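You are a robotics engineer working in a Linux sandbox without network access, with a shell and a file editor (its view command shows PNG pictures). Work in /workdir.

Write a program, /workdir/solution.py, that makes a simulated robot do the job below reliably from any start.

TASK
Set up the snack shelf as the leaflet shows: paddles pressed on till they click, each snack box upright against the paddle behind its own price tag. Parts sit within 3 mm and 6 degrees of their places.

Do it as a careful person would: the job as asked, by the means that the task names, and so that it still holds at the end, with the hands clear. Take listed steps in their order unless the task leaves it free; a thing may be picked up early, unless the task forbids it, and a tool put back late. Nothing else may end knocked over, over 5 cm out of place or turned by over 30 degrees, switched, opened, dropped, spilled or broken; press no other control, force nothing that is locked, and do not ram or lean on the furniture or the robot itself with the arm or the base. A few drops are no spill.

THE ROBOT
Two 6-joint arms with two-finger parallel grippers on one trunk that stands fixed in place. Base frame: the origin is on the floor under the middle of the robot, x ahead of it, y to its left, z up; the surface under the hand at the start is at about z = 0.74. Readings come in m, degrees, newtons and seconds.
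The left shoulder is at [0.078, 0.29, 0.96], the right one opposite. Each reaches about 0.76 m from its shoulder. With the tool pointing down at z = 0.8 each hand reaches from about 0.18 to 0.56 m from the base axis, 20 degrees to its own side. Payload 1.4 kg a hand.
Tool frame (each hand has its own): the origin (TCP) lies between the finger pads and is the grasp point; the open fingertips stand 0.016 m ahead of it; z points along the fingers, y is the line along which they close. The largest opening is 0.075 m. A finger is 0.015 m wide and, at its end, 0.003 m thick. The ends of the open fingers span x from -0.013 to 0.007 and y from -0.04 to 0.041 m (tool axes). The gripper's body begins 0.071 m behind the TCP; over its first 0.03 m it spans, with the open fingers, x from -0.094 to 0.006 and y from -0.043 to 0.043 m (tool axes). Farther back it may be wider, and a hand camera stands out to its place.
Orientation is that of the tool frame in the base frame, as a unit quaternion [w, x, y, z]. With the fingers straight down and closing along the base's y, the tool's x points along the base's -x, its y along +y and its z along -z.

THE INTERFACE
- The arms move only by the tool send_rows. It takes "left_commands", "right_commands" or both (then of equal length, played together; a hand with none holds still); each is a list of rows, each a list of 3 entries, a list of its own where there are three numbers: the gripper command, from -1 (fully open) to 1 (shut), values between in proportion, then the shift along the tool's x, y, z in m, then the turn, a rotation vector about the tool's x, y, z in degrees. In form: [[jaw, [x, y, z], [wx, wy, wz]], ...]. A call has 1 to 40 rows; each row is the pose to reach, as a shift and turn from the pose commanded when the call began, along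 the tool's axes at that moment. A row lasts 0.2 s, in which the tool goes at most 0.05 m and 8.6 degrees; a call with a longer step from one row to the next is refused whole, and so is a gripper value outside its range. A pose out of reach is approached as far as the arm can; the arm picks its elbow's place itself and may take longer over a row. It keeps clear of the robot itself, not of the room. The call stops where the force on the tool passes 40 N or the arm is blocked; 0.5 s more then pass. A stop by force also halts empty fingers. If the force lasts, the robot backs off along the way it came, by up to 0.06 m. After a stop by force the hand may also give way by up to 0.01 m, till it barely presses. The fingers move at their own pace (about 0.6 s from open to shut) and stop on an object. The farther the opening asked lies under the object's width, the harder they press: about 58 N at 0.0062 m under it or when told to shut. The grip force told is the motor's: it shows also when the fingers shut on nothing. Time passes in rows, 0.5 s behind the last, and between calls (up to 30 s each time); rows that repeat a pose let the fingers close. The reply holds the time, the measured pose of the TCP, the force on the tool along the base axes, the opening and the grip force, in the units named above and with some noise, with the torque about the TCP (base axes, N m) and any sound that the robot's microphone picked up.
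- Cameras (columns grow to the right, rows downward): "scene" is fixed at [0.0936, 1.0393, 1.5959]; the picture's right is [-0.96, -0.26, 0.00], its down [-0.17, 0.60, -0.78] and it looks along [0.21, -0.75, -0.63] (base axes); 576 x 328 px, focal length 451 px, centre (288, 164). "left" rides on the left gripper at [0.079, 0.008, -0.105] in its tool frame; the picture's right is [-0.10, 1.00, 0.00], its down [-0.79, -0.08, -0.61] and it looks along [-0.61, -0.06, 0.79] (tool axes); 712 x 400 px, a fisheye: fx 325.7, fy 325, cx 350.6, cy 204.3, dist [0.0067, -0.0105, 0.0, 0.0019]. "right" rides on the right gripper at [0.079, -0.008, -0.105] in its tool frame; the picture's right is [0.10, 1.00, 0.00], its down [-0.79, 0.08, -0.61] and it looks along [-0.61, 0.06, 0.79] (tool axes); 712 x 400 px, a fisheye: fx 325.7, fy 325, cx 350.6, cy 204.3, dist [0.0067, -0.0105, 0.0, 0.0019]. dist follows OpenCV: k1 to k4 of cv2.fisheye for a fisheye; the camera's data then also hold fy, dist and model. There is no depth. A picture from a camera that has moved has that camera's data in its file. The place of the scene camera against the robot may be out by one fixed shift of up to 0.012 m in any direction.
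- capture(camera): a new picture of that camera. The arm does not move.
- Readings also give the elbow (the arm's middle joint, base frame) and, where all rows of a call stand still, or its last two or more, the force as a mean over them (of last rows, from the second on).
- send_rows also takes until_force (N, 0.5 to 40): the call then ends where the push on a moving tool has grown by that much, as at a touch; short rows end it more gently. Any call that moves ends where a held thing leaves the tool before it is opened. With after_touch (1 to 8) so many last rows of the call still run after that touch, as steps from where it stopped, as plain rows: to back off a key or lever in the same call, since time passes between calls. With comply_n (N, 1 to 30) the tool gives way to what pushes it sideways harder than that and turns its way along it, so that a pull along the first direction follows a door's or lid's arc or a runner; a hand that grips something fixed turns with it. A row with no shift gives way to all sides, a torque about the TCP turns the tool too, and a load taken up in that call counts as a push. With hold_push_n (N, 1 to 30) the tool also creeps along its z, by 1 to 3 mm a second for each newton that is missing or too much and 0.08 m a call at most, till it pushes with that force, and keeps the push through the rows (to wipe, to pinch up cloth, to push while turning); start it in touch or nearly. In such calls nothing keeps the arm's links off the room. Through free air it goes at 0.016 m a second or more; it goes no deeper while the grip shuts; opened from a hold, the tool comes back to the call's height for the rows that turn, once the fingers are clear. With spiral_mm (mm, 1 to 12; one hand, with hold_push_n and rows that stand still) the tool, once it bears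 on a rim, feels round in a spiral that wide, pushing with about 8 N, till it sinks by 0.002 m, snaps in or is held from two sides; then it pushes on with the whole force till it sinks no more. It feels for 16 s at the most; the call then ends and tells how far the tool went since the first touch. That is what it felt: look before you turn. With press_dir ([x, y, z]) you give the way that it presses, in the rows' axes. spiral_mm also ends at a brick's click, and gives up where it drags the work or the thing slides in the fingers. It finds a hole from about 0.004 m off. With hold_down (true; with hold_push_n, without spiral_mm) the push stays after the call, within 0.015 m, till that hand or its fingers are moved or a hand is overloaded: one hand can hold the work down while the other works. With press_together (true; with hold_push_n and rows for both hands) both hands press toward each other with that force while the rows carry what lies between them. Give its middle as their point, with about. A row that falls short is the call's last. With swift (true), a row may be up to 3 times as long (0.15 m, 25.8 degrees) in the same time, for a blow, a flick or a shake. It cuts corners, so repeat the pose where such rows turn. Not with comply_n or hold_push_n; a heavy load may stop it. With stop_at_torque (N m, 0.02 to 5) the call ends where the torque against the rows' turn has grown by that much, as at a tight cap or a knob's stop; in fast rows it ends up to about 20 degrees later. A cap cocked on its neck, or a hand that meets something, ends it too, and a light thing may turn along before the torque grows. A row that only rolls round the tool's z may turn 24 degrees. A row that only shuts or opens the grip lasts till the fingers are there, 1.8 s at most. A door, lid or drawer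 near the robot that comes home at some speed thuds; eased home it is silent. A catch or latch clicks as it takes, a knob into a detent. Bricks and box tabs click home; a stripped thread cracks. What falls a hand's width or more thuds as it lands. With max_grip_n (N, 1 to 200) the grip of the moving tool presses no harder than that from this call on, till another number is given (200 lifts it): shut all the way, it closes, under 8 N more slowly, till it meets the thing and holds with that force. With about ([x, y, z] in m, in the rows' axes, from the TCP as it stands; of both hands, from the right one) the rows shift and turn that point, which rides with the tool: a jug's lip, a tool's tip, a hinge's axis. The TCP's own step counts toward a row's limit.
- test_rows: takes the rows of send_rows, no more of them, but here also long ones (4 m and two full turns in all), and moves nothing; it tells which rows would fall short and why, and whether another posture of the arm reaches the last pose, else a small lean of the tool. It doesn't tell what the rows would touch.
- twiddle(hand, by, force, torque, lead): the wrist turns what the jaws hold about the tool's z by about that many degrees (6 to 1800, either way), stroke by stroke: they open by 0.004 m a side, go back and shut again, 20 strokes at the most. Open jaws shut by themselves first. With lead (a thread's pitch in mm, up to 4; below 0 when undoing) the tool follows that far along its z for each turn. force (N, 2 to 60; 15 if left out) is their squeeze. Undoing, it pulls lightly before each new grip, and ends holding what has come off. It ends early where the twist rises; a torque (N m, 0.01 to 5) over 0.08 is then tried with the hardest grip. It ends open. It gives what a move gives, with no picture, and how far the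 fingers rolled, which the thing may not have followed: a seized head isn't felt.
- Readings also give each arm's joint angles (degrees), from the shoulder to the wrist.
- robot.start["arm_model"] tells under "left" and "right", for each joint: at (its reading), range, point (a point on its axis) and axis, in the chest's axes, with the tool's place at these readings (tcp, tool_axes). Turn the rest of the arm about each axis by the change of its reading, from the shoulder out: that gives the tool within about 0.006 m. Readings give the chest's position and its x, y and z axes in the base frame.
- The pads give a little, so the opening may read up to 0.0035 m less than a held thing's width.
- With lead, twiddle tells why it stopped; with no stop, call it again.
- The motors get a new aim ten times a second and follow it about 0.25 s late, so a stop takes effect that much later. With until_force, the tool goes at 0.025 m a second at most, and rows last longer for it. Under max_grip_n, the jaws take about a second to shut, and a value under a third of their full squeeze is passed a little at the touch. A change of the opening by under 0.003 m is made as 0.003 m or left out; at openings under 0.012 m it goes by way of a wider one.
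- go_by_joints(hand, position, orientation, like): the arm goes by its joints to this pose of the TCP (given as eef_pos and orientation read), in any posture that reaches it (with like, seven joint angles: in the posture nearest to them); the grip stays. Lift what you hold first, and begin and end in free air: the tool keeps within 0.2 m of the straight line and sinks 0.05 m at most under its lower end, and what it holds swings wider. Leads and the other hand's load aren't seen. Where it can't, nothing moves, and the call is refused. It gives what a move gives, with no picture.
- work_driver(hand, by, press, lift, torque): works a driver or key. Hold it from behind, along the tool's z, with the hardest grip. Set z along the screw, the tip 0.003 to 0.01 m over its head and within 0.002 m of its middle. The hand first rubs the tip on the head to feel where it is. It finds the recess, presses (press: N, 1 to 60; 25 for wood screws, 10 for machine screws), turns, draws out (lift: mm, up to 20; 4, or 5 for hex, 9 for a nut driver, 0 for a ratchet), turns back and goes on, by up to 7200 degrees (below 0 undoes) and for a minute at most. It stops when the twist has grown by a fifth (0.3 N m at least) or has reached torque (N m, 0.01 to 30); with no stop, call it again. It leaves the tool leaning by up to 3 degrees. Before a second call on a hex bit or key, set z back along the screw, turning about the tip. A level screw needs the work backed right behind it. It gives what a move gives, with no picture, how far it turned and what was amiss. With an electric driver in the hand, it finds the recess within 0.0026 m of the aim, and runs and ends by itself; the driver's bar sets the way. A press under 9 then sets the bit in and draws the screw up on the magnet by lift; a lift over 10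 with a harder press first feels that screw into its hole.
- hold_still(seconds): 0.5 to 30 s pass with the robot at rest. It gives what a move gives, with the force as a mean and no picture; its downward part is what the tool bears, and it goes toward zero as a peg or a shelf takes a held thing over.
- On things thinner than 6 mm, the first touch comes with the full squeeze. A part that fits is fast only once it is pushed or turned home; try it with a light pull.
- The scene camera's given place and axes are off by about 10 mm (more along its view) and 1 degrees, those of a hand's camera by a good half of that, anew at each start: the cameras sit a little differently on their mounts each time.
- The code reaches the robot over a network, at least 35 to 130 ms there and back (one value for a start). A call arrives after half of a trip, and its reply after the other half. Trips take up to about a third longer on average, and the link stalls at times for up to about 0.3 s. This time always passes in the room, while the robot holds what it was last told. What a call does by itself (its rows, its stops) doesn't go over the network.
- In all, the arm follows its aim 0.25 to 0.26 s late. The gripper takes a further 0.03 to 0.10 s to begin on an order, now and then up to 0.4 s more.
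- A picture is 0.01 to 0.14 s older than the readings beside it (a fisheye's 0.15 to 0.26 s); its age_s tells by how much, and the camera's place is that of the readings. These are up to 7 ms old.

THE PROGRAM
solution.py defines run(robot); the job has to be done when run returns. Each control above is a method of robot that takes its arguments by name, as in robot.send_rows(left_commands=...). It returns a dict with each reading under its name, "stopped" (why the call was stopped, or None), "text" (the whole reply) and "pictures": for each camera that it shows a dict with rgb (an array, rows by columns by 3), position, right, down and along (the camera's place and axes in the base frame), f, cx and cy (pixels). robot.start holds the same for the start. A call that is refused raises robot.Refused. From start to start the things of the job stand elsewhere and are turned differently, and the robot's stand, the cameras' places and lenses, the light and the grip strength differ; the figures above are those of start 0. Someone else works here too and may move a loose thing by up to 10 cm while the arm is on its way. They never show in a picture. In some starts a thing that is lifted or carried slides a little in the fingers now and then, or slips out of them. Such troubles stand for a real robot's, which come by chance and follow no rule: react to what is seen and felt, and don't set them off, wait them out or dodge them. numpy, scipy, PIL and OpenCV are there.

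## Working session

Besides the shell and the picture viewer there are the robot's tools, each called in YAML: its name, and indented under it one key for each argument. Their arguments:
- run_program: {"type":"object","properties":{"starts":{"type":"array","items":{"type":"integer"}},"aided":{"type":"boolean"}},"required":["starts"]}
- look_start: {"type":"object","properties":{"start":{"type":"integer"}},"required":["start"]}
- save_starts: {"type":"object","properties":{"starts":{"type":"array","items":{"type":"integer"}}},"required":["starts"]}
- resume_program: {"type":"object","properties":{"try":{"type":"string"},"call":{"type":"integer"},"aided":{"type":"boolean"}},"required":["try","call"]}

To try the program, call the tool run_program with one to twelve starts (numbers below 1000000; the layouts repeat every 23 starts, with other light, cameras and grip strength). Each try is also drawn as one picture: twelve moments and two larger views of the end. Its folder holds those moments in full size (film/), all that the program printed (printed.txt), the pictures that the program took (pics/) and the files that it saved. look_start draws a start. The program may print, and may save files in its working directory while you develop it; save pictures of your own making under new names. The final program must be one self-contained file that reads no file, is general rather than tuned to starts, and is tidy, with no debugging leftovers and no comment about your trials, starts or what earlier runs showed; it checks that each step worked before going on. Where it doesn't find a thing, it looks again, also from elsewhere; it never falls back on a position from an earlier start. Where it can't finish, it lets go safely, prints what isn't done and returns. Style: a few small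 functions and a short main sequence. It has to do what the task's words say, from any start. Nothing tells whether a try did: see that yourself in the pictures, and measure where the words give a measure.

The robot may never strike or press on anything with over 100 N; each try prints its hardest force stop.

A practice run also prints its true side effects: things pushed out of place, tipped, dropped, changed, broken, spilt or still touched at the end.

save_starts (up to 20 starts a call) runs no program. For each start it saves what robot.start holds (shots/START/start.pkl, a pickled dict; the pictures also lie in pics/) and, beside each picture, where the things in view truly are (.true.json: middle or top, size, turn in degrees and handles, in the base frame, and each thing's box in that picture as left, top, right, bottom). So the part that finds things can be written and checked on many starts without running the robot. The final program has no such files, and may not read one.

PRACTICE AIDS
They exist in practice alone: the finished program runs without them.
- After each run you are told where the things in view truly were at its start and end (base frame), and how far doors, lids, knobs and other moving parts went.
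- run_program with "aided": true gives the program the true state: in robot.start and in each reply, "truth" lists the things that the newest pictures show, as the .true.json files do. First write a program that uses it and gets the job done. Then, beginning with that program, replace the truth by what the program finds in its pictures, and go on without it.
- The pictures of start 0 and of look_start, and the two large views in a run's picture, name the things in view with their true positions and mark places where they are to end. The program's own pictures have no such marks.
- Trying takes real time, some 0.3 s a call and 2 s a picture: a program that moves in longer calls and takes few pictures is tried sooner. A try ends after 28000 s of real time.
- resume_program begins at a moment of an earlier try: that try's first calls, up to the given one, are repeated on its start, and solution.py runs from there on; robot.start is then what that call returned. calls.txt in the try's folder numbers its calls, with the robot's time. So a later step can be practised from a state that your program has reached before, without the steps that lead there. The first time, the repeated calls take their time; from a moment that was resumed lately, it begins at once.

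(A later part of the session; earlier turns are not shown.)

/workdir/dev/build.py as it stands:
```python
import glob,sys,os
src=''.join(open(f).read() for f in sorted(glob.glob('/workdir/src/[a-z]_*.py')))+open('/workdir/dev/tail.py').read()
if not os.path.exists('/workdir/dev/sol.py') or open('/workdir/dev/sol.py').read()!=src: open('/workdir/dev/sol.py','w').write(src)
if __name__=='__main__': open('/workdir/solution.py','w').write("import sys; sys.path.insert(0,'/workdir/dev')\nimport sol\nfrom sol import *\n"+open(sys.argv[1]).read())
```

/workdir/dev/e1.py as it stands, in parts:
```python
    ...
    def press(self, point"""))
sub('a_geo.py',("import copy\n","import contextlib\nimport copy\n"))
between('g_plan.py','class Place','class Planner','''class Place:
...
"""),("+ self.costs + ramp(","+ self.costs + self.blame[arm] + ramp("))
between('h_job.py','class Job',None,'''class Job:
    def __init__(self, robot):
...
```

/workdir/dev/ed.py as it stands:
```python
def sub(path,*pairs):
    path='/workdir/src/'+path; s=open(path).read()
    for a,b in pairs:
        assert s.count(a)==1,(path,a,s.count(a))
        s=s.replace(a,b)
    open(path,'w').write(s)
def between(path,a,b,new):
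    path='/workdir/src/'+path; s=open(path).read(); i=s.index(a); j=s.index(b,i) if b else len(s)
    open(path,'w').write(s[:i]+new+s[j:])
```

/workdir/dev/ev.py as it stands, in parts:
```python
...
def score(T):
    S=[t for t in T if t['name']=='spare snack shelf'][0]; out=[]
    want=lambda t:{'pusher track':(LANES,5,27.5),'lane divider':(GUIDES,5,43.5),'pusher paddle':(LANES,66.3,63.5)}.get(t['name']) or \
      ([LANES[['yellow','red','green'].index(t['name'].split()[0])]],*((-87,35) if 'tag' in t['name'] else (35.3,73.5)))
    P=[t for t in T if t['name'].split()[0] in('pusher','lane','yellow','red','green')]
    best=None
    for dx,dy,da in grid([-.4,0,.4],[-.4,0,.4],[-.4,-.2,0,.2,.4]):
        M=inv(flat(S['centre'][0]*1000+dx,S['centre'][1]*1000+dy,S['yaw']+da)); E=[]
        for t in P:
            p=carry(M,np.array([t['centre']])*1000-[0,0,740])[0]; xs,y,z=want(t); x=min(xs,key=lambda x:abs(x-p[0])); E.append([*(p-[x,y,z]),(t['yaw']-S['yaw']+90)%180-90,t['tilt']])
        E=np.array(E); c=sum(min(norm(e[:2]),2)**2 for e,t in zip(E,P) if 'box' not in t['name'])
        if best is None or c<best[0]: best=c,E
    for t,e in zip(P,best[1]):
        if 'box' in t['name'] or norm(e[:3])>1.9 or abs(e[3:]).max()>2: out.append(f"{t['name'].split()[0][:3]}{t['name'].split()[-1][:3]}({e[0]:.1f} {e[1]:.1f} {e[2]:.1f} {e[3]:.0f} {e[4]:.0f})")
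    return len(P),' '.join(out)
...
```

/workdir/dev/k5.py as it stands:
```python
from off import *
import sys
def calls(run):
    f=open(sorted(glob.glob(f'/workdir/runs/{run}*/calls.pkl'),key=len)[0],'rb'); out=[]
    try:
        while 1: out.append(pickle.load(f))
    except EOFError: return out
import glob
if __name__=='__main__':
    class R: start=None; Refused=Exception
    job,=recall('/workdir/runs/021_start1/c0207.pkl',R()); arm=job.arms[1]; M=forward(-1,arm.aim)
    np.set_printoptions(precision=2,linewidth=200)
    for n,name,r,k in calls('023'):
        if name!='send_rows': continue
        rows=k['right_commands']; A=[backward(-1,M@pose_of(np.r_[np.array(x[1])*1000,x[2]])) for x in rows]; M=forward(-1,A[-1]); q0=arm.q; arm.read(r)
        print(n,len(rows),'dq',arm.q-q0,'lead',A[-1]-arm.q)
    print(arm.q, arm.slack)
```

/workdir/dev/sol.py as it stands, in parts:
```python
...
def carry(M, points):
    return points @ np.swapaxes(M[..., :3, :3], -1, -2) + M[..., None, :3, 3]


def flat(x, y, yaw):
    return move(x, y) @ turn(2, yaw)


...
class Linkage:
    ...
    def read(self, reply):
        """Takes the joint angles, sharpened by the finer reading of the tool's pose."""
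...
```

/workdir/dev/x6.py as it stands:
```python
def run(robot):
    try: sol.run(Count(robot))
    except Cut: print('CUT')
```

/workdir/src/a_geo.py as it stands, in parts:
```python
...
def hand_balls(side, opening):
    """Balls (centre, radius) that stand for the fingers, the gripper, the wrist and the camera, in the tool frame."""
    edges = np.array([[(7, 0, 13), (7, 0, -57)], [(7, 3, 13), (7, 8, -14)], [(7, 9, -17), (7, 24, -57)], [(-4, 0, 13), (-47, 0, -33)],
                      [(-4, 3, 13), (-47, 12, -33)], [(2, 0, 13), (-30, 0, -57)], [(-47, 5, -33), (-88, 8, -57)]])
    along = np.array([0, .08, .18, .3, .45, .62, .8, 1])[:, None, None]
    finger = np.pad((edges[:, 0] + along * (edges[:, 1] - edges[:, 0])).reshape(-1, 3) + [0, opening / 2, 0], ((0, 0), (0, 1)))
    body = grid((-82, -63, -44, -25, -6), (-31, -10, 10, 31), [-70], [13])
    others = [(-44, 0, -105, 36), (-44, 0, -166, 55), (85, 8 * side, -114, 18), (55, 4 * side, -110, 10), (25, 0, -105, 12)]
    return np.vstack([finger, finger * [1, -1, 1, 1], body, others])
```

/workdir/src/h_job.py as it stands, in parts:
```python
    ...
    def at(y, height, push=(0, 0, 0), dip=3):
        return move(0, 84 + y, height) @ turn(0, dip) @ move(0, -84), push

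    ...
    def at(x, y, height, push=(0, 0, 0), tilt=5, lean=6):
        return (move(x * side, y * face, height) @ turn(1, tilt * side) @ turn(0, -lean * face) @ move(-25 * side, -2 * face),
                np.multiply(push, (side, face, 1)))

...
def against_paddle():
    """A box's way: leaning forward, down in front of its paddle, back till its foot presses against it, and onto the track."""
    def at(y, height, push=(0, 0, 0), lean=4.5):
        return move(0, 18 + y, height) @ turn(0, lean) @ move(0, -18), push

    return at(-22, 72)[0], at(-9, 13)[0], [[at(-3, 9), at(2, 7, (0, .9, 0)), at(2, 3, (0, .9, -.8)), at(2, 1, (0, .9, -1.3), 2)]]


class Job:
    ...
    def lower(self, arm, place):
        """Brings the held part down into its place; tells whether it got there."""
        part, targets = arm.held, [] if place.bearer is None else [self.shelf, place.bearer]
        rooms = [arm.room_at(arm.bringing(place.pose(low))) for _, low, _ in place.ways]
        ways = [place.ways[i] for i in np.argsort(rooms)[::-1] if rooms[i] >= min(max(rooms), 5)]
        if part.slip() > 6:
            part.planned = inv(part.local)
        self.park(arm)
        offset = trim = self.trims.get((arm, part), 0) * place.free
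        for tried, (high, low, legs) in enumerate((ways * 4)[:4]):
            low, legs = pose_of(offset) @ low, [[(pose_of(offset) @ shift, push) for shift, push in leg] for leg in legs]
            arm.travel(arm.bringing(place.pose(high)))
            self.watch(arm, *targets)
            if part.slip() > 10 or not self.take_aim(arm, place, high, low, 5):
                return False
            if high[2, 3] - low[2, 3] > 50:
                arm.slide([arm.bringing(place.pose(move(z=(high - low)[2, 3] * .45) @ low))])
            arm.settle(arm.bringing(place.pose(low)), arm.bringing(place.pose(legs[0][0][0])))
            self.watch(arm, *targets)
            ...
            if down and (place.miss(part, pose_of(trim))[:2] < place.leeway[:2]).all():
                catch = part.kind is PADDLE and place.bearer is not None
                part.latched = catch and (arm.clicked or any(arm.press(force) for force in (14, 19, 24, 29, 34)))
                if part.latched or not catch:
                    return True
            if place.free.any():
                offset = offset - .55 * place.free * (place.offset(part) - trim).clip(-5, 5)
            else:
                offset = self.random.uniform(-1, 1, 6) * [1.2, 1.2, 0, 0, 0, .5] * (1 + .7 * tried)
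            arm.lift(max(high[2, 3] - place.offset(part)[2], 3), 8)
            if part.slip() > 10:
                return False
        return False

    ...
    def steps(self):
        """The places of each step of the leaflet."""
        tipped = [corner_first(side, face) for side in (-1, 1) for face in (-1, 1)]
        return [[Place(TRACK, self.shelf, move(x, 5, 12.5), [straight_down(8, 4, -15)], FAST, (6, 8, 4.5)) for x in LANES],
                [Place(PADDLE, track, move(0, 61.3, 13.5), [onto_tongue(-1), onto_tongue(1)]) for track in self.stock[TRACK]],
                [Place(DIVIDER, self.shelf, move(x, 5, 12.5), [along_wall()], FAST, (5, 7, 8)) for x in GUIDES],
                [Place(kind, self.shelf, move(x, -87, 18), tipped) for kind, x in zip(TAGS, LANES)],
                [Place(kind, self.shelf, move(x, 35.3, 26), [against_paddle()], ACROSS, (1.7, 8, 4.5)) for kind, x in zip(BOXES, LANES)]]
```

```bash
cd /workdir; cat > /tmp/t.py <<'EOF'
from k5 import *
import re
def show(run,col,a,b):
    C=calls(run); last=None; out=[]
    L=dict((int(m[1]),m[2]) for m in re.finditer(r'\[(\d+)\] +((?:sunk|seen|released).*)',open(f'/workdir/runs/{run}/log.txt',errors='ignore').read()))
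    for c in C[a:b]:
        T=c[2].get('truth') or []
        S=[t for t in T if t['name']=='spare snack shelf']
        if S: M=inv(flat(S[0]['centre'][0]*1000,S[0]['centre'][1]*1000,S[0]['yaw']))
        s=[(np.round(carry(M,np.array([t['centre']])*1000-[0,0,740])[0]-[{'y':-90,'r':0,'g':90}[col[0]],35.3,73],0).tolist(),t['tilt']) for t in T if t['name'].startswith(col) and 'box' in t['name']]
        if s and s!=last or c[0] in L: print(c[0],*s,re.sub(' +',' ',L.get(c[0],''))); last=s
show('035_start32','red',512,530); print(); show('035_start58','yellow',440,455)
EOF
dev/py /tmp/t.py; ./lg 035_start32 491 530 "CHECKP|moved|fit |true|above" | cut -c1-100
```

```text
513 ([2.0, 1.0, 2.0], 1) sunk 0 [-0. -2.4 1.3 1.5 -0.4 -0.7] 1.32
514 ([2.0, 1.0, 2.0], 1) seen [ 2.3 -1. 0.8 1.2 -0.6 -0.3] [2.4 1.2 1.5]
515 ([-1.0, 1.0, 69.0], 1) 
516 ([-5.0, -29.0, 78.0], 2) 
518 ([1.0, -20.0, 68.0], 2) 
519 ([4.0, -9.0, 36.0], 2) 
520 ([2.0, -7.0, 8.0], 2) 
521 ([3.0, -7.0, 8.0], 2) 
522 ([3.0, -8.0, 11.0], 2) 
523 ([0.0, -8.0, 11.0], 2) 
524 ([2.0, -11.0, 13.0], 2) 
525 ([0.0, 1.0, 2.0], 2) sunk 0 [-2. -2.5 1.2 1.4 -0.2 -0.4] 1.13
526 ([0.0, 1.0, 2.0], 2) seen [-0.1 -1. 0.6 1.2 -0.2 -0.2] [0.2 1.2 1.2]
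528 ([-0.0, -2.0, 0.0], 0) 
530 ([-0.0, -2.0, 0.0], 0) released [ 0.2 -0.5 0.4 0.6 -0.2 0.7]

441 ([2.0, 0.0, 2.0], 3) seen [ 2.4 -5.2 1.3 -2.7 -0.4 -0.1] [2.5 5.3 2.3]
442 ([1.0, 1.0, 71.0], 3) 
443 ([1.0, -23.0, 76.0], 4) 
445 ([-1.0, -13.0, 39.0], 4) 
446 ([-0.0, -9.0, 11.0], 5) 
447 ([1.0, -9.0, 11.0], 5) 
448 ([-2.0, -10.0, 13.0], 5) 
449 ([-2.0, -10.0, 12.0], 5) 
450 ([-0.0, 1.0, 2.0], 2) sunk 0 [-0.7 -0.5 2. 1.5 -0.3 -0.4] 1.9
451 ([-0.0, 1.0, 2.0], 2) seen [-0.4 -5.6 0.8 -2.4 -0.2 -0.4] [0.5 5.8 1.7]
453 ([-0.0, -1.0, 0.0], 0) 
455 ([-0.0, -1.0, 0.0], 0) released [-0.2 -0.5 0.4 0.8 -0.1 -0.6]
[491] PLAN red box 6.7 left False to [484.8 -86.7 26.2]
[493] WIDE shelf 0.59 0.73 13.95 1.05 [ 1.4 0.8 -0. 0.2 0.1 -0.6]
[494] EVENT miss [ 0.2 -0.1 1.8 -0.2 0.6 0.1]
[495] EVENT miss [ 0.1 2.1 -1.1 0.8 0.3 0.3]
[499] WIDE shelf 0.8 0.9 16.77 1.01 [ 0.1 2.2 -0.3 -0.1 -0.4 0.6]
[503] sunk 0 [-4.6 -5.2 2.6 1.2 -0.4 -1.2] 2.68
[504] seen [-3.5 -2. 0.5 1. -0.4 -1. ] [3.8 2.6 1.1]
[507] WIDE red box 0.74 0.84 12.0 0.66 [ 0.2 -0.1 -0.5 1.2 -0.1 0. ]
[511] WIDE red box 0.76 0.88 10.0 0.83 [-0.3 -0.2 0.3 -0.8 0.2 -0. ]
[513] sunk 0 [-0. -2.4 1.3 1.5 -0.4 -0.7] 1.32
[514] seen [ 2.3 -1. 0.8 1.2 -0.6 -0.3] [2.4 1.2 1.5]
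[518] EVENT miss [-0.2 -1.2 3.1 -1.9 -0.2 0.2]
[525] sunk 0 [-2. -2.5 1.2 1.4 -0.2 -0.4] 1.13
[526] seen [-0.1 -1. 0.6 1.2 -0.2 -0.2] [0.2 1.2 1.2]
[530] released [ 0.2 -0.5 0.4 0.6 -0.2 0.7]
[530] PLAN green box 4.7 right 36 to [575.9 -77.7 24.8]
```

```bash
cd /workdir; cat > /tmp/e.py <<'EOF'
from ed import *
sub('a_geo.py',("(-44, 0, -166, 55)","(-44, 0, -166, 70)"))
sub('h_job.py',
("at(2, 7, (0, .9, 0)), at(2, 3, (0, .9, -.8)), at(2, 1, (0, .9, -1.3), 2)]]","at(1.5, 7, (0, .7, 0)), at(1.5, 3, (0, .7, -1)), at(1.5, 0, (0, .6, -1.8), 3.5)]]"),
("FAST, (5, 7, 8))","FAST, (5, 13, 8))"),
("""        for tried, (high, low, legs) in enumerate((ways * 4)[:4]):
""","""        for (high, low, legs), seek in zip(ways * 4, (.5, -.5, 1, 0)):
"""),
("offset = self.random.uniform(-1, 1, 6) * [1.2, 1.2, 0, 0, 0, .5] * (1 + .7 * tried)","offset = self.random.uniform(-1, 1, 6) * [1.6, 1, 0, 0, 0, .5] + [0, seek * (place.leeway[1] - 4), 0, 0, 0, 0]"),
)
EOF
dev/py /tmp/e.py; dev/py build.py x6.py; (dev/py g1.py "[12,9,0,4,7,10,19]" > /tmp/g1a.txt 2>&1 &) ; dev/py g1.py "[11,5,18,16,22,3,8,21]"; sleep 25; cat /tmp/g1a.txt; ls runs/034_start43/film runs/034_start43/o04*
```

```text
11 L42R42:9 R42/45:6 L42/45R42:13 R4:6 R54R4:8 R54R54:7 R3:1 R3:1 R4:14 R4:8 R50:0 L36/60:8 L66/45:5 R66:2 26s
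5 R42:9 L42R42:10 L9R42:16 R54:0 R54:1 R54R54:8 R3:0 R3:0 R4:9 R50:1 R50:1 L66/45:5 L66:3 R66:1 19s
18 L42:2 L42:0 L42:2 L54/52:5 R33R33L54:21 R33L33L54:20 L3/45:3 R3/45:3 L50:2 L50:1 R50:0 R66/45:4 L66:2 L66:2 23s
16 L42:3 R42:3 L42:1 R54/52:4 R54/45:3 R54:2 R3:2 R3:1 R50:1 R50:0 R50:0 L66/45:4 R66:3 L66:2 5s
22 L42:2 L42:0 L42:2 R54/52:4 R54:2 R33R33R54:20 R3:2 R3:0 R50:2 R50:0 R50:0 R66:2 L66:2 L66:2 11s
3 L42:2 L42R42:8 L9R42:17 R54/45:3 R54:1 R54:2 R3:1 R3:0 R50:0 R50:0 R50:0 L66/45:4 L66:3 R66:2 14s
8 R42/45:7 L42:4 L42R42:8 R54:1 R54:1 R33R4:11 R3:0 R3:0 R50:0 R50:0 R50:0 L66/45:5 L66:3 R66:2 14s
21 L42:4 L42:1 L42:0 R54/45:3 R33R54:12 R33L33R54:20 R3:1 R3:0 R50:1 R50:0 R50:0 L66:2 L66:2 R66:2 19s
12 L42R9:28 L42R42:8 R42:8 R4:1 R54:0 R24R33R54:21 R3L3/52:28 R3:0 R4:9 R50:0 R50:0 L66/52:5 R36:4 L66:4 22s
9 L42R9:26 R42:3 L42R42:9 R4:2 R33R33R54:19 R33L33R54:21 R3:1 R3:0 R4:8 R50:0 R50:0 L66/52:11 R36:4 L66:4 35s
0 L42:3 L42L42:8 L42L42:9 R54/45:3 R54:1 R24R33R54:22 R3:1 R3:0 R4:8 R50:1 R50:0 L66:2 R66:2 L66:2 19s
4 R42:5 L42:4 R9L42:17 R54:1 R54:1 R54/60:5 R3:0 R3:0 R50:0 R50:0 R50:0 L36/68:9 L66:3 R66:2 8s
7 L42L42:8 L42L42:8 L42L42:8 R54L54:7 R33R33L54:20 R24R33L4:22 L3/45:3 R3:1 R4:15 R50:1 R50:0 L66:3 R66:2 L66:2 39s
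10 L42:0 L42L42:7 L9L42:16 R4/60:5 R4/45:3 R24R33L54:22 L3:1 R3:1 L50/45:6 R50:1 R50:0 R66:2 L66:2 L66:1 17s
runs/034_start43/o0402.jpg
runs/034_start43/o0406.jpg
runs/034_start43/o0408.jpg
runs/034_start43/o0410.jpg

runs/034_start43/film:
00_0s.png
01_24s.png
02_98s.png
03_129s.png
04_167s.png
05_213s.png
06_314s.png
07_393s.png
08_491s.png
09_615s.png
10_850s.png
11_947s.png
```

```bash
cd /workdir; cat > /tmp/t.py <<'EOF'
import cv2,glob,numpy as np
fs=sorted(glob.glob('/workdir/runs/035_start58/o05[45]*.jpg'))[-2:]
cv2.imwrite('/workdir/v/a.png',np.vstack([cv2.imread(f)[:520,200:1250] for f in fs]))
EOF
dev/py /tmp/t.py
```

```text
(no output)
```

View /workdir/v/a.png

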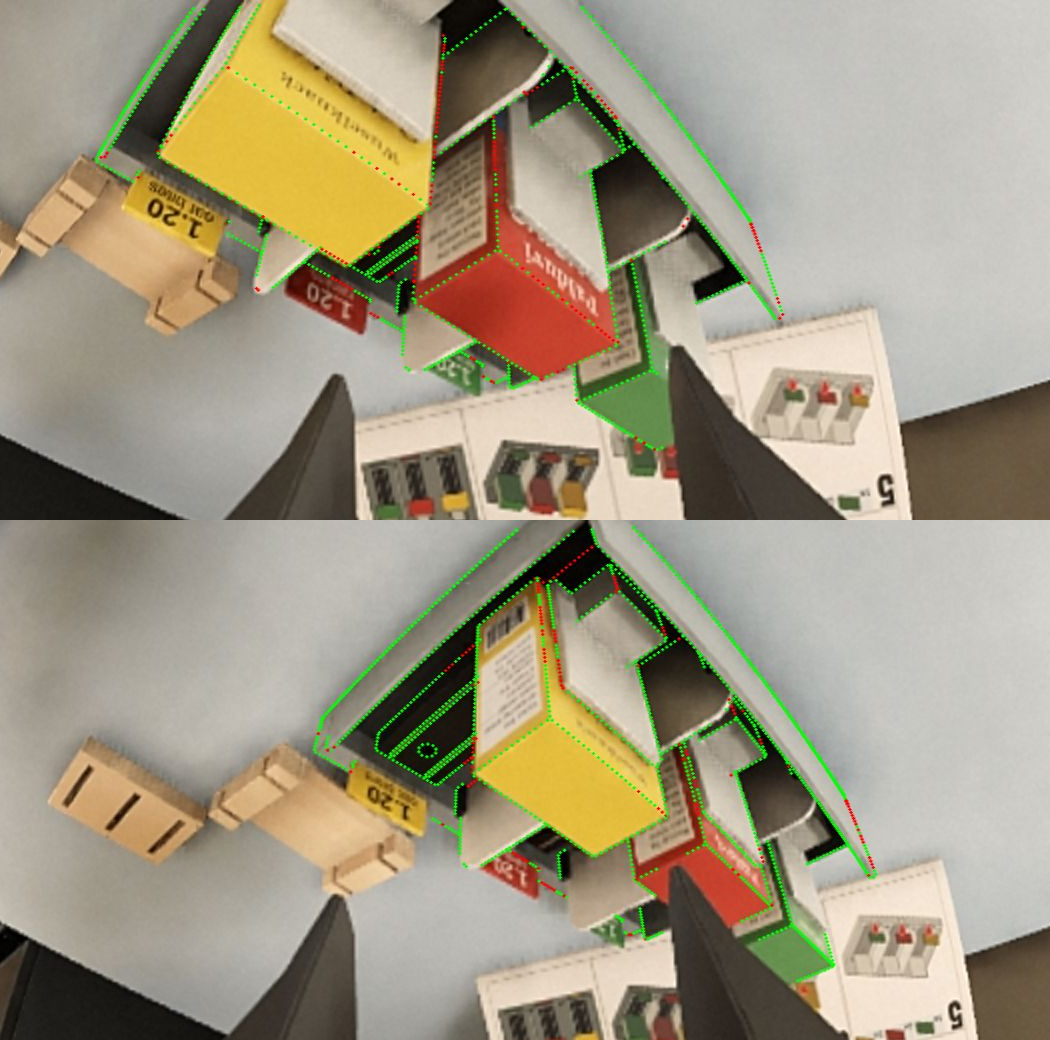

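run_program:
  starts: [46,47,49,51,52,53,61]
  aided: true

```text
start 46: the program ran to its end; ended at 943 s after 473 calls; force stops 0; side effects: none; picture: runs/036_start46/film.png
truly, at the start (base frame, m): spare snack shelf middle [0.463, 0.004, 0.775], turned -90.0 degrees; lane divider middle [0.496, -0.168, 0.775], turned -85.0 degrees; lane divider middle [0.5, -0.212, 0.775], turned -85.0 degrees; pusher track middle [0.387, 0.244, 0.755], turned 104.0 degrees; yellow price tag middle [0.313, -0.238, 0.761], turned -106.0 degrees; yellow oat bites box middle [0.336, 0.411, 0.787], turned -74.0 degrees; pusher track middle [0.246, 0.07, 0.755], turned 154.0 degrees; red price tag middle [0.244, -0.218, 0.761], turned -106.0 degrees; red raisins box middle [0.465, 0.371, 0.787], turned -108.0 degrees; pusher track middle [0.606, 0.259, 0.755], turned 48.0 degrees; green price tag middle [0.278, -0.228, 0.761], turned -106.0 degrees; green apple chips box middle [0.404, -0.392, 0.787], turned -63.0 degrees; pusher paddle middle [0.675, -0.221, 0.753], turned 33.0 degrees; pusher paddle middle [0.589, -0.316, 0.777], turned -72.0 degrees; pusher paddle middle [0.409, -0.291, 0.777], turned -98.0 degrees; tag block middle [0.278, -0.228, 0.747], turned -106.0 degrees
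truly, at the end (base frame, m): spare snack shelf middle [0.463, 0.004, 0.775], turned -90.0 degrees; lane divider middle [0.496, -0.168, 0.775], turned -85.0 degrees; lane divider middle [0.5, -0.212, 0.775], turned -85.0 degrees; pusher track middle [0.467, 0.004, 0.767], turned -90.0 degrees; yellow price tag middle [0.313, -0.238, 0.761], turned -106.0 degrees; yellow oat bites box middle [0.336, 0.411, 0.787], turned -74.0 degrees; pusher track middle [0.468, -0.085, 0.767], turned -90.0 degrees; red price tag middle [0.244, -0.218, 0.761], turned -106.0 degrees; red raisins box middle [0.465, 0.371, 0.787], turned -108.0 degrees; pusher track middle [0.467, 0.094, 0.767], turned -90.0 degrees; green price tag middle [0.278, -0.227, 0.761], turned -106.0 degrees; green apple chips box middle [0.404, -0.392, 0.787], turned -63.0 degrees; pusher paddle middle [0.26, -0.276, 0.774], turned 177.0 degrees; pusher paddle middle [0.528, 0.004, 0.804], turned -89.0 degrees; pusher paddle middle [0.528, 0.094, 0.804], turned -90.0 degrees; tag block middle [0.278, -0.228, 0.747], turned -106.0 degrees
Not in place: paddle, divider, divider, yellow tag, red tag, green tag, yellow box, red box, green box

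start 47: the program ran to its end; ended at 1233 s after 525 calls; force stops 0; side effects: none; picture: runs/036_start47/film.png
truly, at the start (base frame, m): spare snack shelf middle [0.52, 0.057, 0.775], turned -89.0 degrees; lane divider middle [0.485, -0.143, 0.775], turned -76.0 degrees; lane divider middle [0.495, -0.186, 0.775], turned -76.0 degrees; pusher track middle [0.312, 0.31, 0.755], turned 159.0 degrees; yellow price tag middle [0.401, -0.265, 0.761], turned -74.0 degrees; yellow oat bites box middle [0.447, 0.505, 0.787], turned -98.0 degrees; pusher track middle [0.54, 0.285, 0.755], turned -105.0 degrees; red price tag middle [0.332, -0.285, 0.761], turned -74.0 degrees; red raisins box middle [0.554, 0.52, 0.787], turned 153.0 degrees; pusher track middle [0.597, 0.404, 0.755], turned -104.0 degrees; green price tag middle [0.366, -0.275, 0.761], turned -74.0 degrees; green apple chips box middle [0.331, -0.382, 0.787], turned -155.0 degrees; pusher paddle middle [0.67, -0.322, 0.777], turned -59.0 degrees; pusher paddle middle [0.467, -0.309, 0.777], turned -102.0 degrees; pusher paddle middle [0.533, -0.304, 0.777], turned -85.0 degrees; tag block middle [0.366, -0.275, 0.747], turned -74.0 degrees
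truly, at the end (base frame, m): spare snack shelf middle [0.52, 0.057, 0.775], turned -89.0 degrees; lane divider middle [0.525, 0.102, 0.783], turned -89.0 degrees; lane divider middle [0.526, 0.012, 0.783], turned -89.0 degrees; pusher track middle [0.525, 0.057, 0.767], turned -90.0 degrees; yellow price tag middle [0.431, 0.145, 0.775], turned -90.0 degrees; yellow oat bites box middle [0.554, 0.147, 0.813], turned -90.0 degrees; pusher track middle [0.526, -0.034, 0.767], turned -89.0 degrees; red price tag middle [0.432, 0.055, 0.775], turned -89.0 degrees; red raisins box middle [0.555, 0.057, 0.813], turned 90.0 degrees; pusher track middle [0.524, 0.146, 0.767], turned -90.0 degrees; green price tag middle [0.433, -0.035, 0.775], turned -89.0 degrees; green apple chips box middle [0.556, -0.033, 0.813], turned -90.0 degrees; tag block middle [0.373, -0.273, 0.747], turned -75.0 degrees
The shelf is set up.

start 49: the program ran to its end; ended at 1034 s after 433 calls; force stops 0; side effects: none; picture: runs/036_start49/film.png
truly, at the start (base frame, m): spare snack shelf middle [0.529, -0.057, 0.775], turned -94.0 degrees; lane divider middle [0.492, -0.234, 0.775], turned -91.0 degrees; lane divider middle [0.491, -0.278, 0.775], turned -91.0 degrees; pusher track middle [0.331, 0.063, 0.755], turned -131.0 degrees; yellow price tag middle [0.374, -0.333, 0.761], turned -53.0 degrees; yellow oat bites box middle [0.439, 0.408, 0.787], turned -69.0 degrees; pusher track middle [0.641, 0.2, 0.755], turned -27.0 degrees; red price tag middle [0.316, -0.376, 0.761], turned -53.0 degrees; red raisins box middle [0.449, 0.304, 0.787], turned -106.0 degrees; pusher track middle [0.521, 0.21, 0.755], turned 3.0 degrees; green price tag middle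 [0.345, -0.354, 0.761], turned -53.0 degrees; green apple chips box middle [0.46, -0.436, 0.787], turned -115.0 degrees; pusher paddle middle [0.669, -0.333, 0.777], turned -83.0 degrees; pusher paddle middle [0.535, -0.344, 0.777], turned -97.0 degrees; pusher paddle middle [0.543, -0.454, 0.777], turned -84.0 degrees; tag block middle [0.345, -0.354, 0.747], turned -53.0 degrees
truly, at the end (base frame, m): spare snack shelf middle [0.529, -0.057, 0.775], turned -94.0 degrees; lane divider middle [0.538, -0.012, 0.783], turned -94.0 degrees; lane divider middle [0.532, -0.102, 0.783], turned -94.0 degrees; pusher track middle [0.541, 0.033, 0.767], turned -95.0 degrees; yellow price tag middle [0.449, 0.039, 0.775], turned -94.0 degrees; yellow oat bites box middle [0.571, 0.031, 0.813], turned -93.0 degrees; pusher track middle [0.529, -0.147, 0.767], turned -94.0 degrees; red price tag middle [0.442, -0.051, 0.775], turned -94.0 degrees; red raisins box middle [0.565, -0.059, 0.813], turned -94.0 degrees; pusher track middle [0.535, -0.057, 0.767], turned -94.0 degrees; green price tag middle [0.436, -0.141, 0.775], turned -94.0 degrees; green apple chips box middle [0.558, -0.149, 0.813], turned -95.0 degrees; pusher paddle middle [0.589, -0.151, 0.804], turned -94.0 degrees; pusher paddle middle [0.602, 0.028, 0.804], turned -94.0 degrees; tag block middle [0.343, -0.353, 0.747], turned -54.0 degrees; divider rack middle [0.491, -0.258, 0.75], turned -2.0 degrees
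The shelf is set up.

start 51: the program ran to its end; ended at 1252 s after 525 calls; force stops 0; side effects: none; picture: runs/036_start51/film.png
truly, at the start (base frame, m): spare snack shelf middle [0.418, -0.092, 0.775], turned -172.0 degrees; lane divider middle [0.492, -0.236, 0.775], turned -88.0 degrees; lane divider middle [0.493, -0.28, 0.775], turned -88.0 degrees; pusher track middle [0.234, 0.196, 0.755], turned 137.0 degrees; yellow price tag middle [0.361, -0.344, 0.761], turned -95.0 degrees; yellow oat bites box middle [0.459, 0.265, 0.787], turned 131.0 degrees; pusher track middle [0.643, 0.325, 0.755], turned 13.0 degrees; red price tag middle [0.289, -0.337, 0.761], turned -95.0 degrees; red raisins box middle [0.469, 0.424, 0.787], turned 82.0 degrees; pusher track middle [0.603, 0.149, 0.755], turned 139.0 degrees; green price tag middle [0.325, -0.34, 0.761], turned -95.0 degrees; green apple chips box middle [0.352, -0.427, 0.787], turned -89.0 degrees; pusher paddle middle [0.655, -0.312, 0.777], turned -103.0 degrees; pusher paddle middle [0.536, -0.398, 0.777], turned -67.0 degrees; pusher paddle middle [0.449, -0.448, 0.777], turned -88.0 degrees; tag block middle [0.325, -0.34, 0.747], turned -95.0 degrees
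truly, at the end (base frame, m): spare snack shelf middle [0.418, -0.092, 0.775], turned -172.0 degrees; lane divider middle [0.464, -0.09, 0.783], turned 8.0 degrees; lane divider middle [0.375, -0.103, 0.783], turned 8.0 degrees; pusher track middle [0.508, -0.085, 0.767], turned -173.0 degrees; yellow price tag middle [0.495, 0.006, 0.775], turned 7.0 degrees; yellow oat bites box middle [0.512, -0.114, 0.813], turned 8.0 degrees; pusher track middle [0.33, -0.109, 0.767], turned -173.0 degrees; red price tag middle [0.407, -0.006, 0.775], turned 8.0 degrees; red raisins box middle [0.424, -0.127, 0.813], turned 9.0 degrees; pusher track middle [0.419, -0.097, 0.767], turned -173.0 degrees; green price tag middle [0.317, -0.018, 0.775], turned 8.0 degrees; green apple chips box middle [0.333, -0.139, 0.813], turned 8.0 degrees; pusher paddle middle [0.426, -0.158, 0.804], turned -172.0 degrees; pusher paddle middle [0.338, -0.17, 0.804], turned -172.0 degrees; pusher paddle middle [0.515, -0.146, 0.804], turned -172.0 degrees; tag block middle [0.323, -0.344, 0.747], turned -94.0 degrees
The shelf is set up.

start 52: the program ran to its end; ended at 1538 s after 615 calls; force stops 0; side effects: none; picture: runs/036_start52/film.png
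truly, at the start (base frame, m): spare snack shelf middle [0.518, -0.01, 0.775], turned -86.0 degrees; lane divider middle [0.488, -0.236, 0.775], turned -118.0 degrees; lane divider middle [0.467, -0.275, 0.775], turned -118.0 degrees; pusher track middle [0.335, -0.059, 0.755], turned 164.0 degrees; yellow price tag middle [0.476, -0.368, 0.761], turned -81.0 degrees; yellow oat bites box middle [0.363, 0.383, 0.787], turned -79.0 degrees; pusher track middle [0.289, 0.193, 0.755], turned -55.0 degrees; red price tag middle [0.405, -0.38, 0.761], turned -81.0 degrees; red raisins box middle [0.498, 0.348, 0.787], turned -178.0 degrees; pusher track middle [0.508, 0.22, 0.755], turned -127.0 degrees; green price tag middle [0.44, -0.374, 0.761], turned -81.0 degrees; green apple chips box middle [0.429, -0.472, 0.787], turned -111.0 degrees; pusher paddle middle [0.699, -0.398, 0.777], turned -57.0 degrees; pusher paddle middle [0.602, -0.318, 0.777], turned -77.0 degrees; pusher paddle middle [0.59, -0.494, 0.777], turned -117.0 degrees; tag block middle [0.44, -0.374, 0.747], turned -81.0 degrees
truly, at the end (base frame, m): spare snack shelf middle [0.509, -0.013, 0.775], turned -89.0 degrees; lane divider middle [0.514, 0.032, 0.783], turned -89.0 degrees; lane divider middle [0.515, -0.057, 0.783], turned -89.0 degrees; pusher track middle [0.514, 0.078, 0.767], turned -90.0 degrees; yellow price tag middle [0.421, 0.076, 0.775], turned -89.0 degrees; yellow oat bites box middle [0.543, 0.078, 0.813], turned -89.0 degrees; pusher track middle [0.515, -0.103, 0.767], turned -90.0 degrees; red price tag middle [0.422, -0.014, 0.775], turned -89.0 degrees; red raisins box middle [0.544, -0.013, 0.813], turned 91.0 degrees; pusher track middle [0.514, -0.013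, 0.767], turned -90.0 degrees; green price tag middle [0.422, -0.104, 0.775], turned -90.0 degrees; green apple chips box middle [0.545, -0.103, 0.813], turned -89.0 degrees; tag block middle [0.438, -0.374, 0.747], turned -81.0 degrees; divider rack middle [0.478, -0.256, 0.75], turned -28.0 degrees
The shelf is set up.

start 53: the program ran to its end; ended at 1360 s after 573 calls; force stops 0; side effects: none; picture: runs/036_start53/film.png
truly, at the start (base frame, m): spare snack shelf middle [0.461, 0.107, 0.775], turned -96.0 degrees; lane divider middle [0.508, -0.087, 0.775], turned -77.0 degrees; lane divider middle [0.518, -0.13, 0.775], turned -77.0 degrees; pusher track middle [0.347, 0.353, 0.755], turned 112.0 degrees; yellow price tag middle [0.509, -0.221, 0.761], turned -84.0 degrees; yellow oat bites box middle [0.357, 0.539, 0.787], turned -82.0 degrees; pusher track middle [0.581, 0.358, 0.755], turned 82.0 degrees; red price tag middle [0.438, -0.228, 0.761], turned -84.0 degrees; red raisins box middle [0.527, 0.568, 0.787], turned -5.0 degrees; pusher track middle [0.565, 0.481, 0.755], turned 101.0 degrees; green price tag middle [0.474, -0.224, 0.761], turned -84.0 degrees; green apple chips box middle [0.341, -0.278, 0.787], turned -123.0 degrees; pusher paddle middle [0.676, -0.269, 0.753], turned 137.0 degrees; pusher paddle middle [0.589, -0.224, 0.777], turned -73.0 degrees; pusher paddle middle [0.543, -0.36, 0.753], turned 143.0 degrees; tag block middle [0.474, -0.224, 0.747], turned -84.0 degrees
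truly, at the end (base frame, m): spare snack shelf middle [0.461, 0.107, 0.775], turned -96.0 degrees; lane divider middle [0.471, 0.151, 0.783], turned -96.0 degrees; lane divider middle [0.462, 0.062, 0.783], turned -96.0 degrees; pusher track middle [0.458, 0.018, 0.767], turned -95.0 degrees; yellow price tag middle [0.383, 0.205, 0.775], turned -96.0 degrees; yellow oat bites box middle [0.505, 0.193, 0.813], turned -95.0 degrees; pusher track middle [0.475, 0.197, 0.767], turned -96.0 degrees; red price tag middle [0.374, 0.115, 0.775], turned -95.0 degrees; red raisins box middle [0.496, 0.105, 0.813], turned -95.0 degrees; pusher track middle [0.467, 0.107, 0.767], turned -95.0 degrees; green price tag middle [0.365, 0.026, 0.775], turned -96.0 degrees; green apple chips box middle [0.488, 0.013, 0.813], turned -95.0 degrees; pusher paddle middle [0.519, 0.012, 0.804], turned -95.0 degrees; tag block middle [0.475, -0.224, 0.747], turned -84.0 degrees
The shelf is set up.

start 61: the program ran to its end; ended at 1148 s after 480 calls; force stops 0; side effects: none; picture: runs/036_start61/film.png
truly, at the start (base frame, m): spare snack shelf middle [0.524, 0.043, 0.775], turned -86.0 degrees; lane divider middle [0.483, -0.15, 0.775], turned -81.0 degrees; lane divider middle [0.49, -0.194, 0.775], turned -81.0 degrees; pusher track middle [0.545, 0.244, 0.755], turned -75.0 degrees; yellow price tag middle [0.491, -0.265, 0.761], turned -90.0 degrees; yellow oat bites box middle [0.405, 0.491, 0.787], turned -113.0 degrees; pusher track middle [0.327, 0.144, 0.755], turned 12.0 degrees; red price tag middle [0.419, -0.265, 0.761], turned -90.0 degrees; red raisins box middle [0.614, 0.432, 0.787], turned -71.0 degrees; pusher track middle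 [0.304, 0.361, 0.755], turned -79.0 degrees; green price tag middle [0.455, -0.265, 0.761], turned -90.0 degrees; green apple chips box middle [0.371, -0.356, 0.787], turned -42.0 degrees; pusher paddle middle [0.66, -0.251, 0.753], turned 99.0 degrees; pusher paddle middle [0.628, -0.338, 0.777], turned -62.0 degrees; tag block middle [0.455, -0.265, 0.747], turned -90.0 degrees; divider rack middle [0.487, -0.172, 0.75], turned 9.0 degrees
truly, at the end (base frame, m): spare snack shelf middle [0.524, 0.043, 0.775], turned -86.0 degrees; lane divider middle [0.527, 0.089, 0.783], turned -86.0 degrees; lane divider middle [0.533, -0.002, 0.783], turned -86.0 degrees; pusher track middle [0.53, 0.044, 0.767], turned -87.0 degrees; yellow price tag middle [0.431, 0.127, 0.775], turned -86.0 degrees; yellow oat bites box middle [0.554, 0.136, 0.813], turned -86.0 degrees; pusher track middle [0.536, -0.046, 0.767], turned -86.0 degrees; red price tag middle [0.437, 0.037, 0.775], turned -86.0 degrees; red raisins box middle [0.559, 0.045, 0.813], turned -86.0 degrees; pusher track middle [0.524, 0.134, 0.767], turned -87.0 degrees; green price tag middle [0.443, -0.051, 0.775], turned -86.0 degrees; green apple chips box middle [0.565, -0.044, 0.813], turned -86.0 degrees; tag block middle [0.452, -0.266, 0.747], turned -90.0 degrees; divider rack middle [0.487, -0.173, 0.75], turned 7.0 degrees
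The shelf is set up.
```

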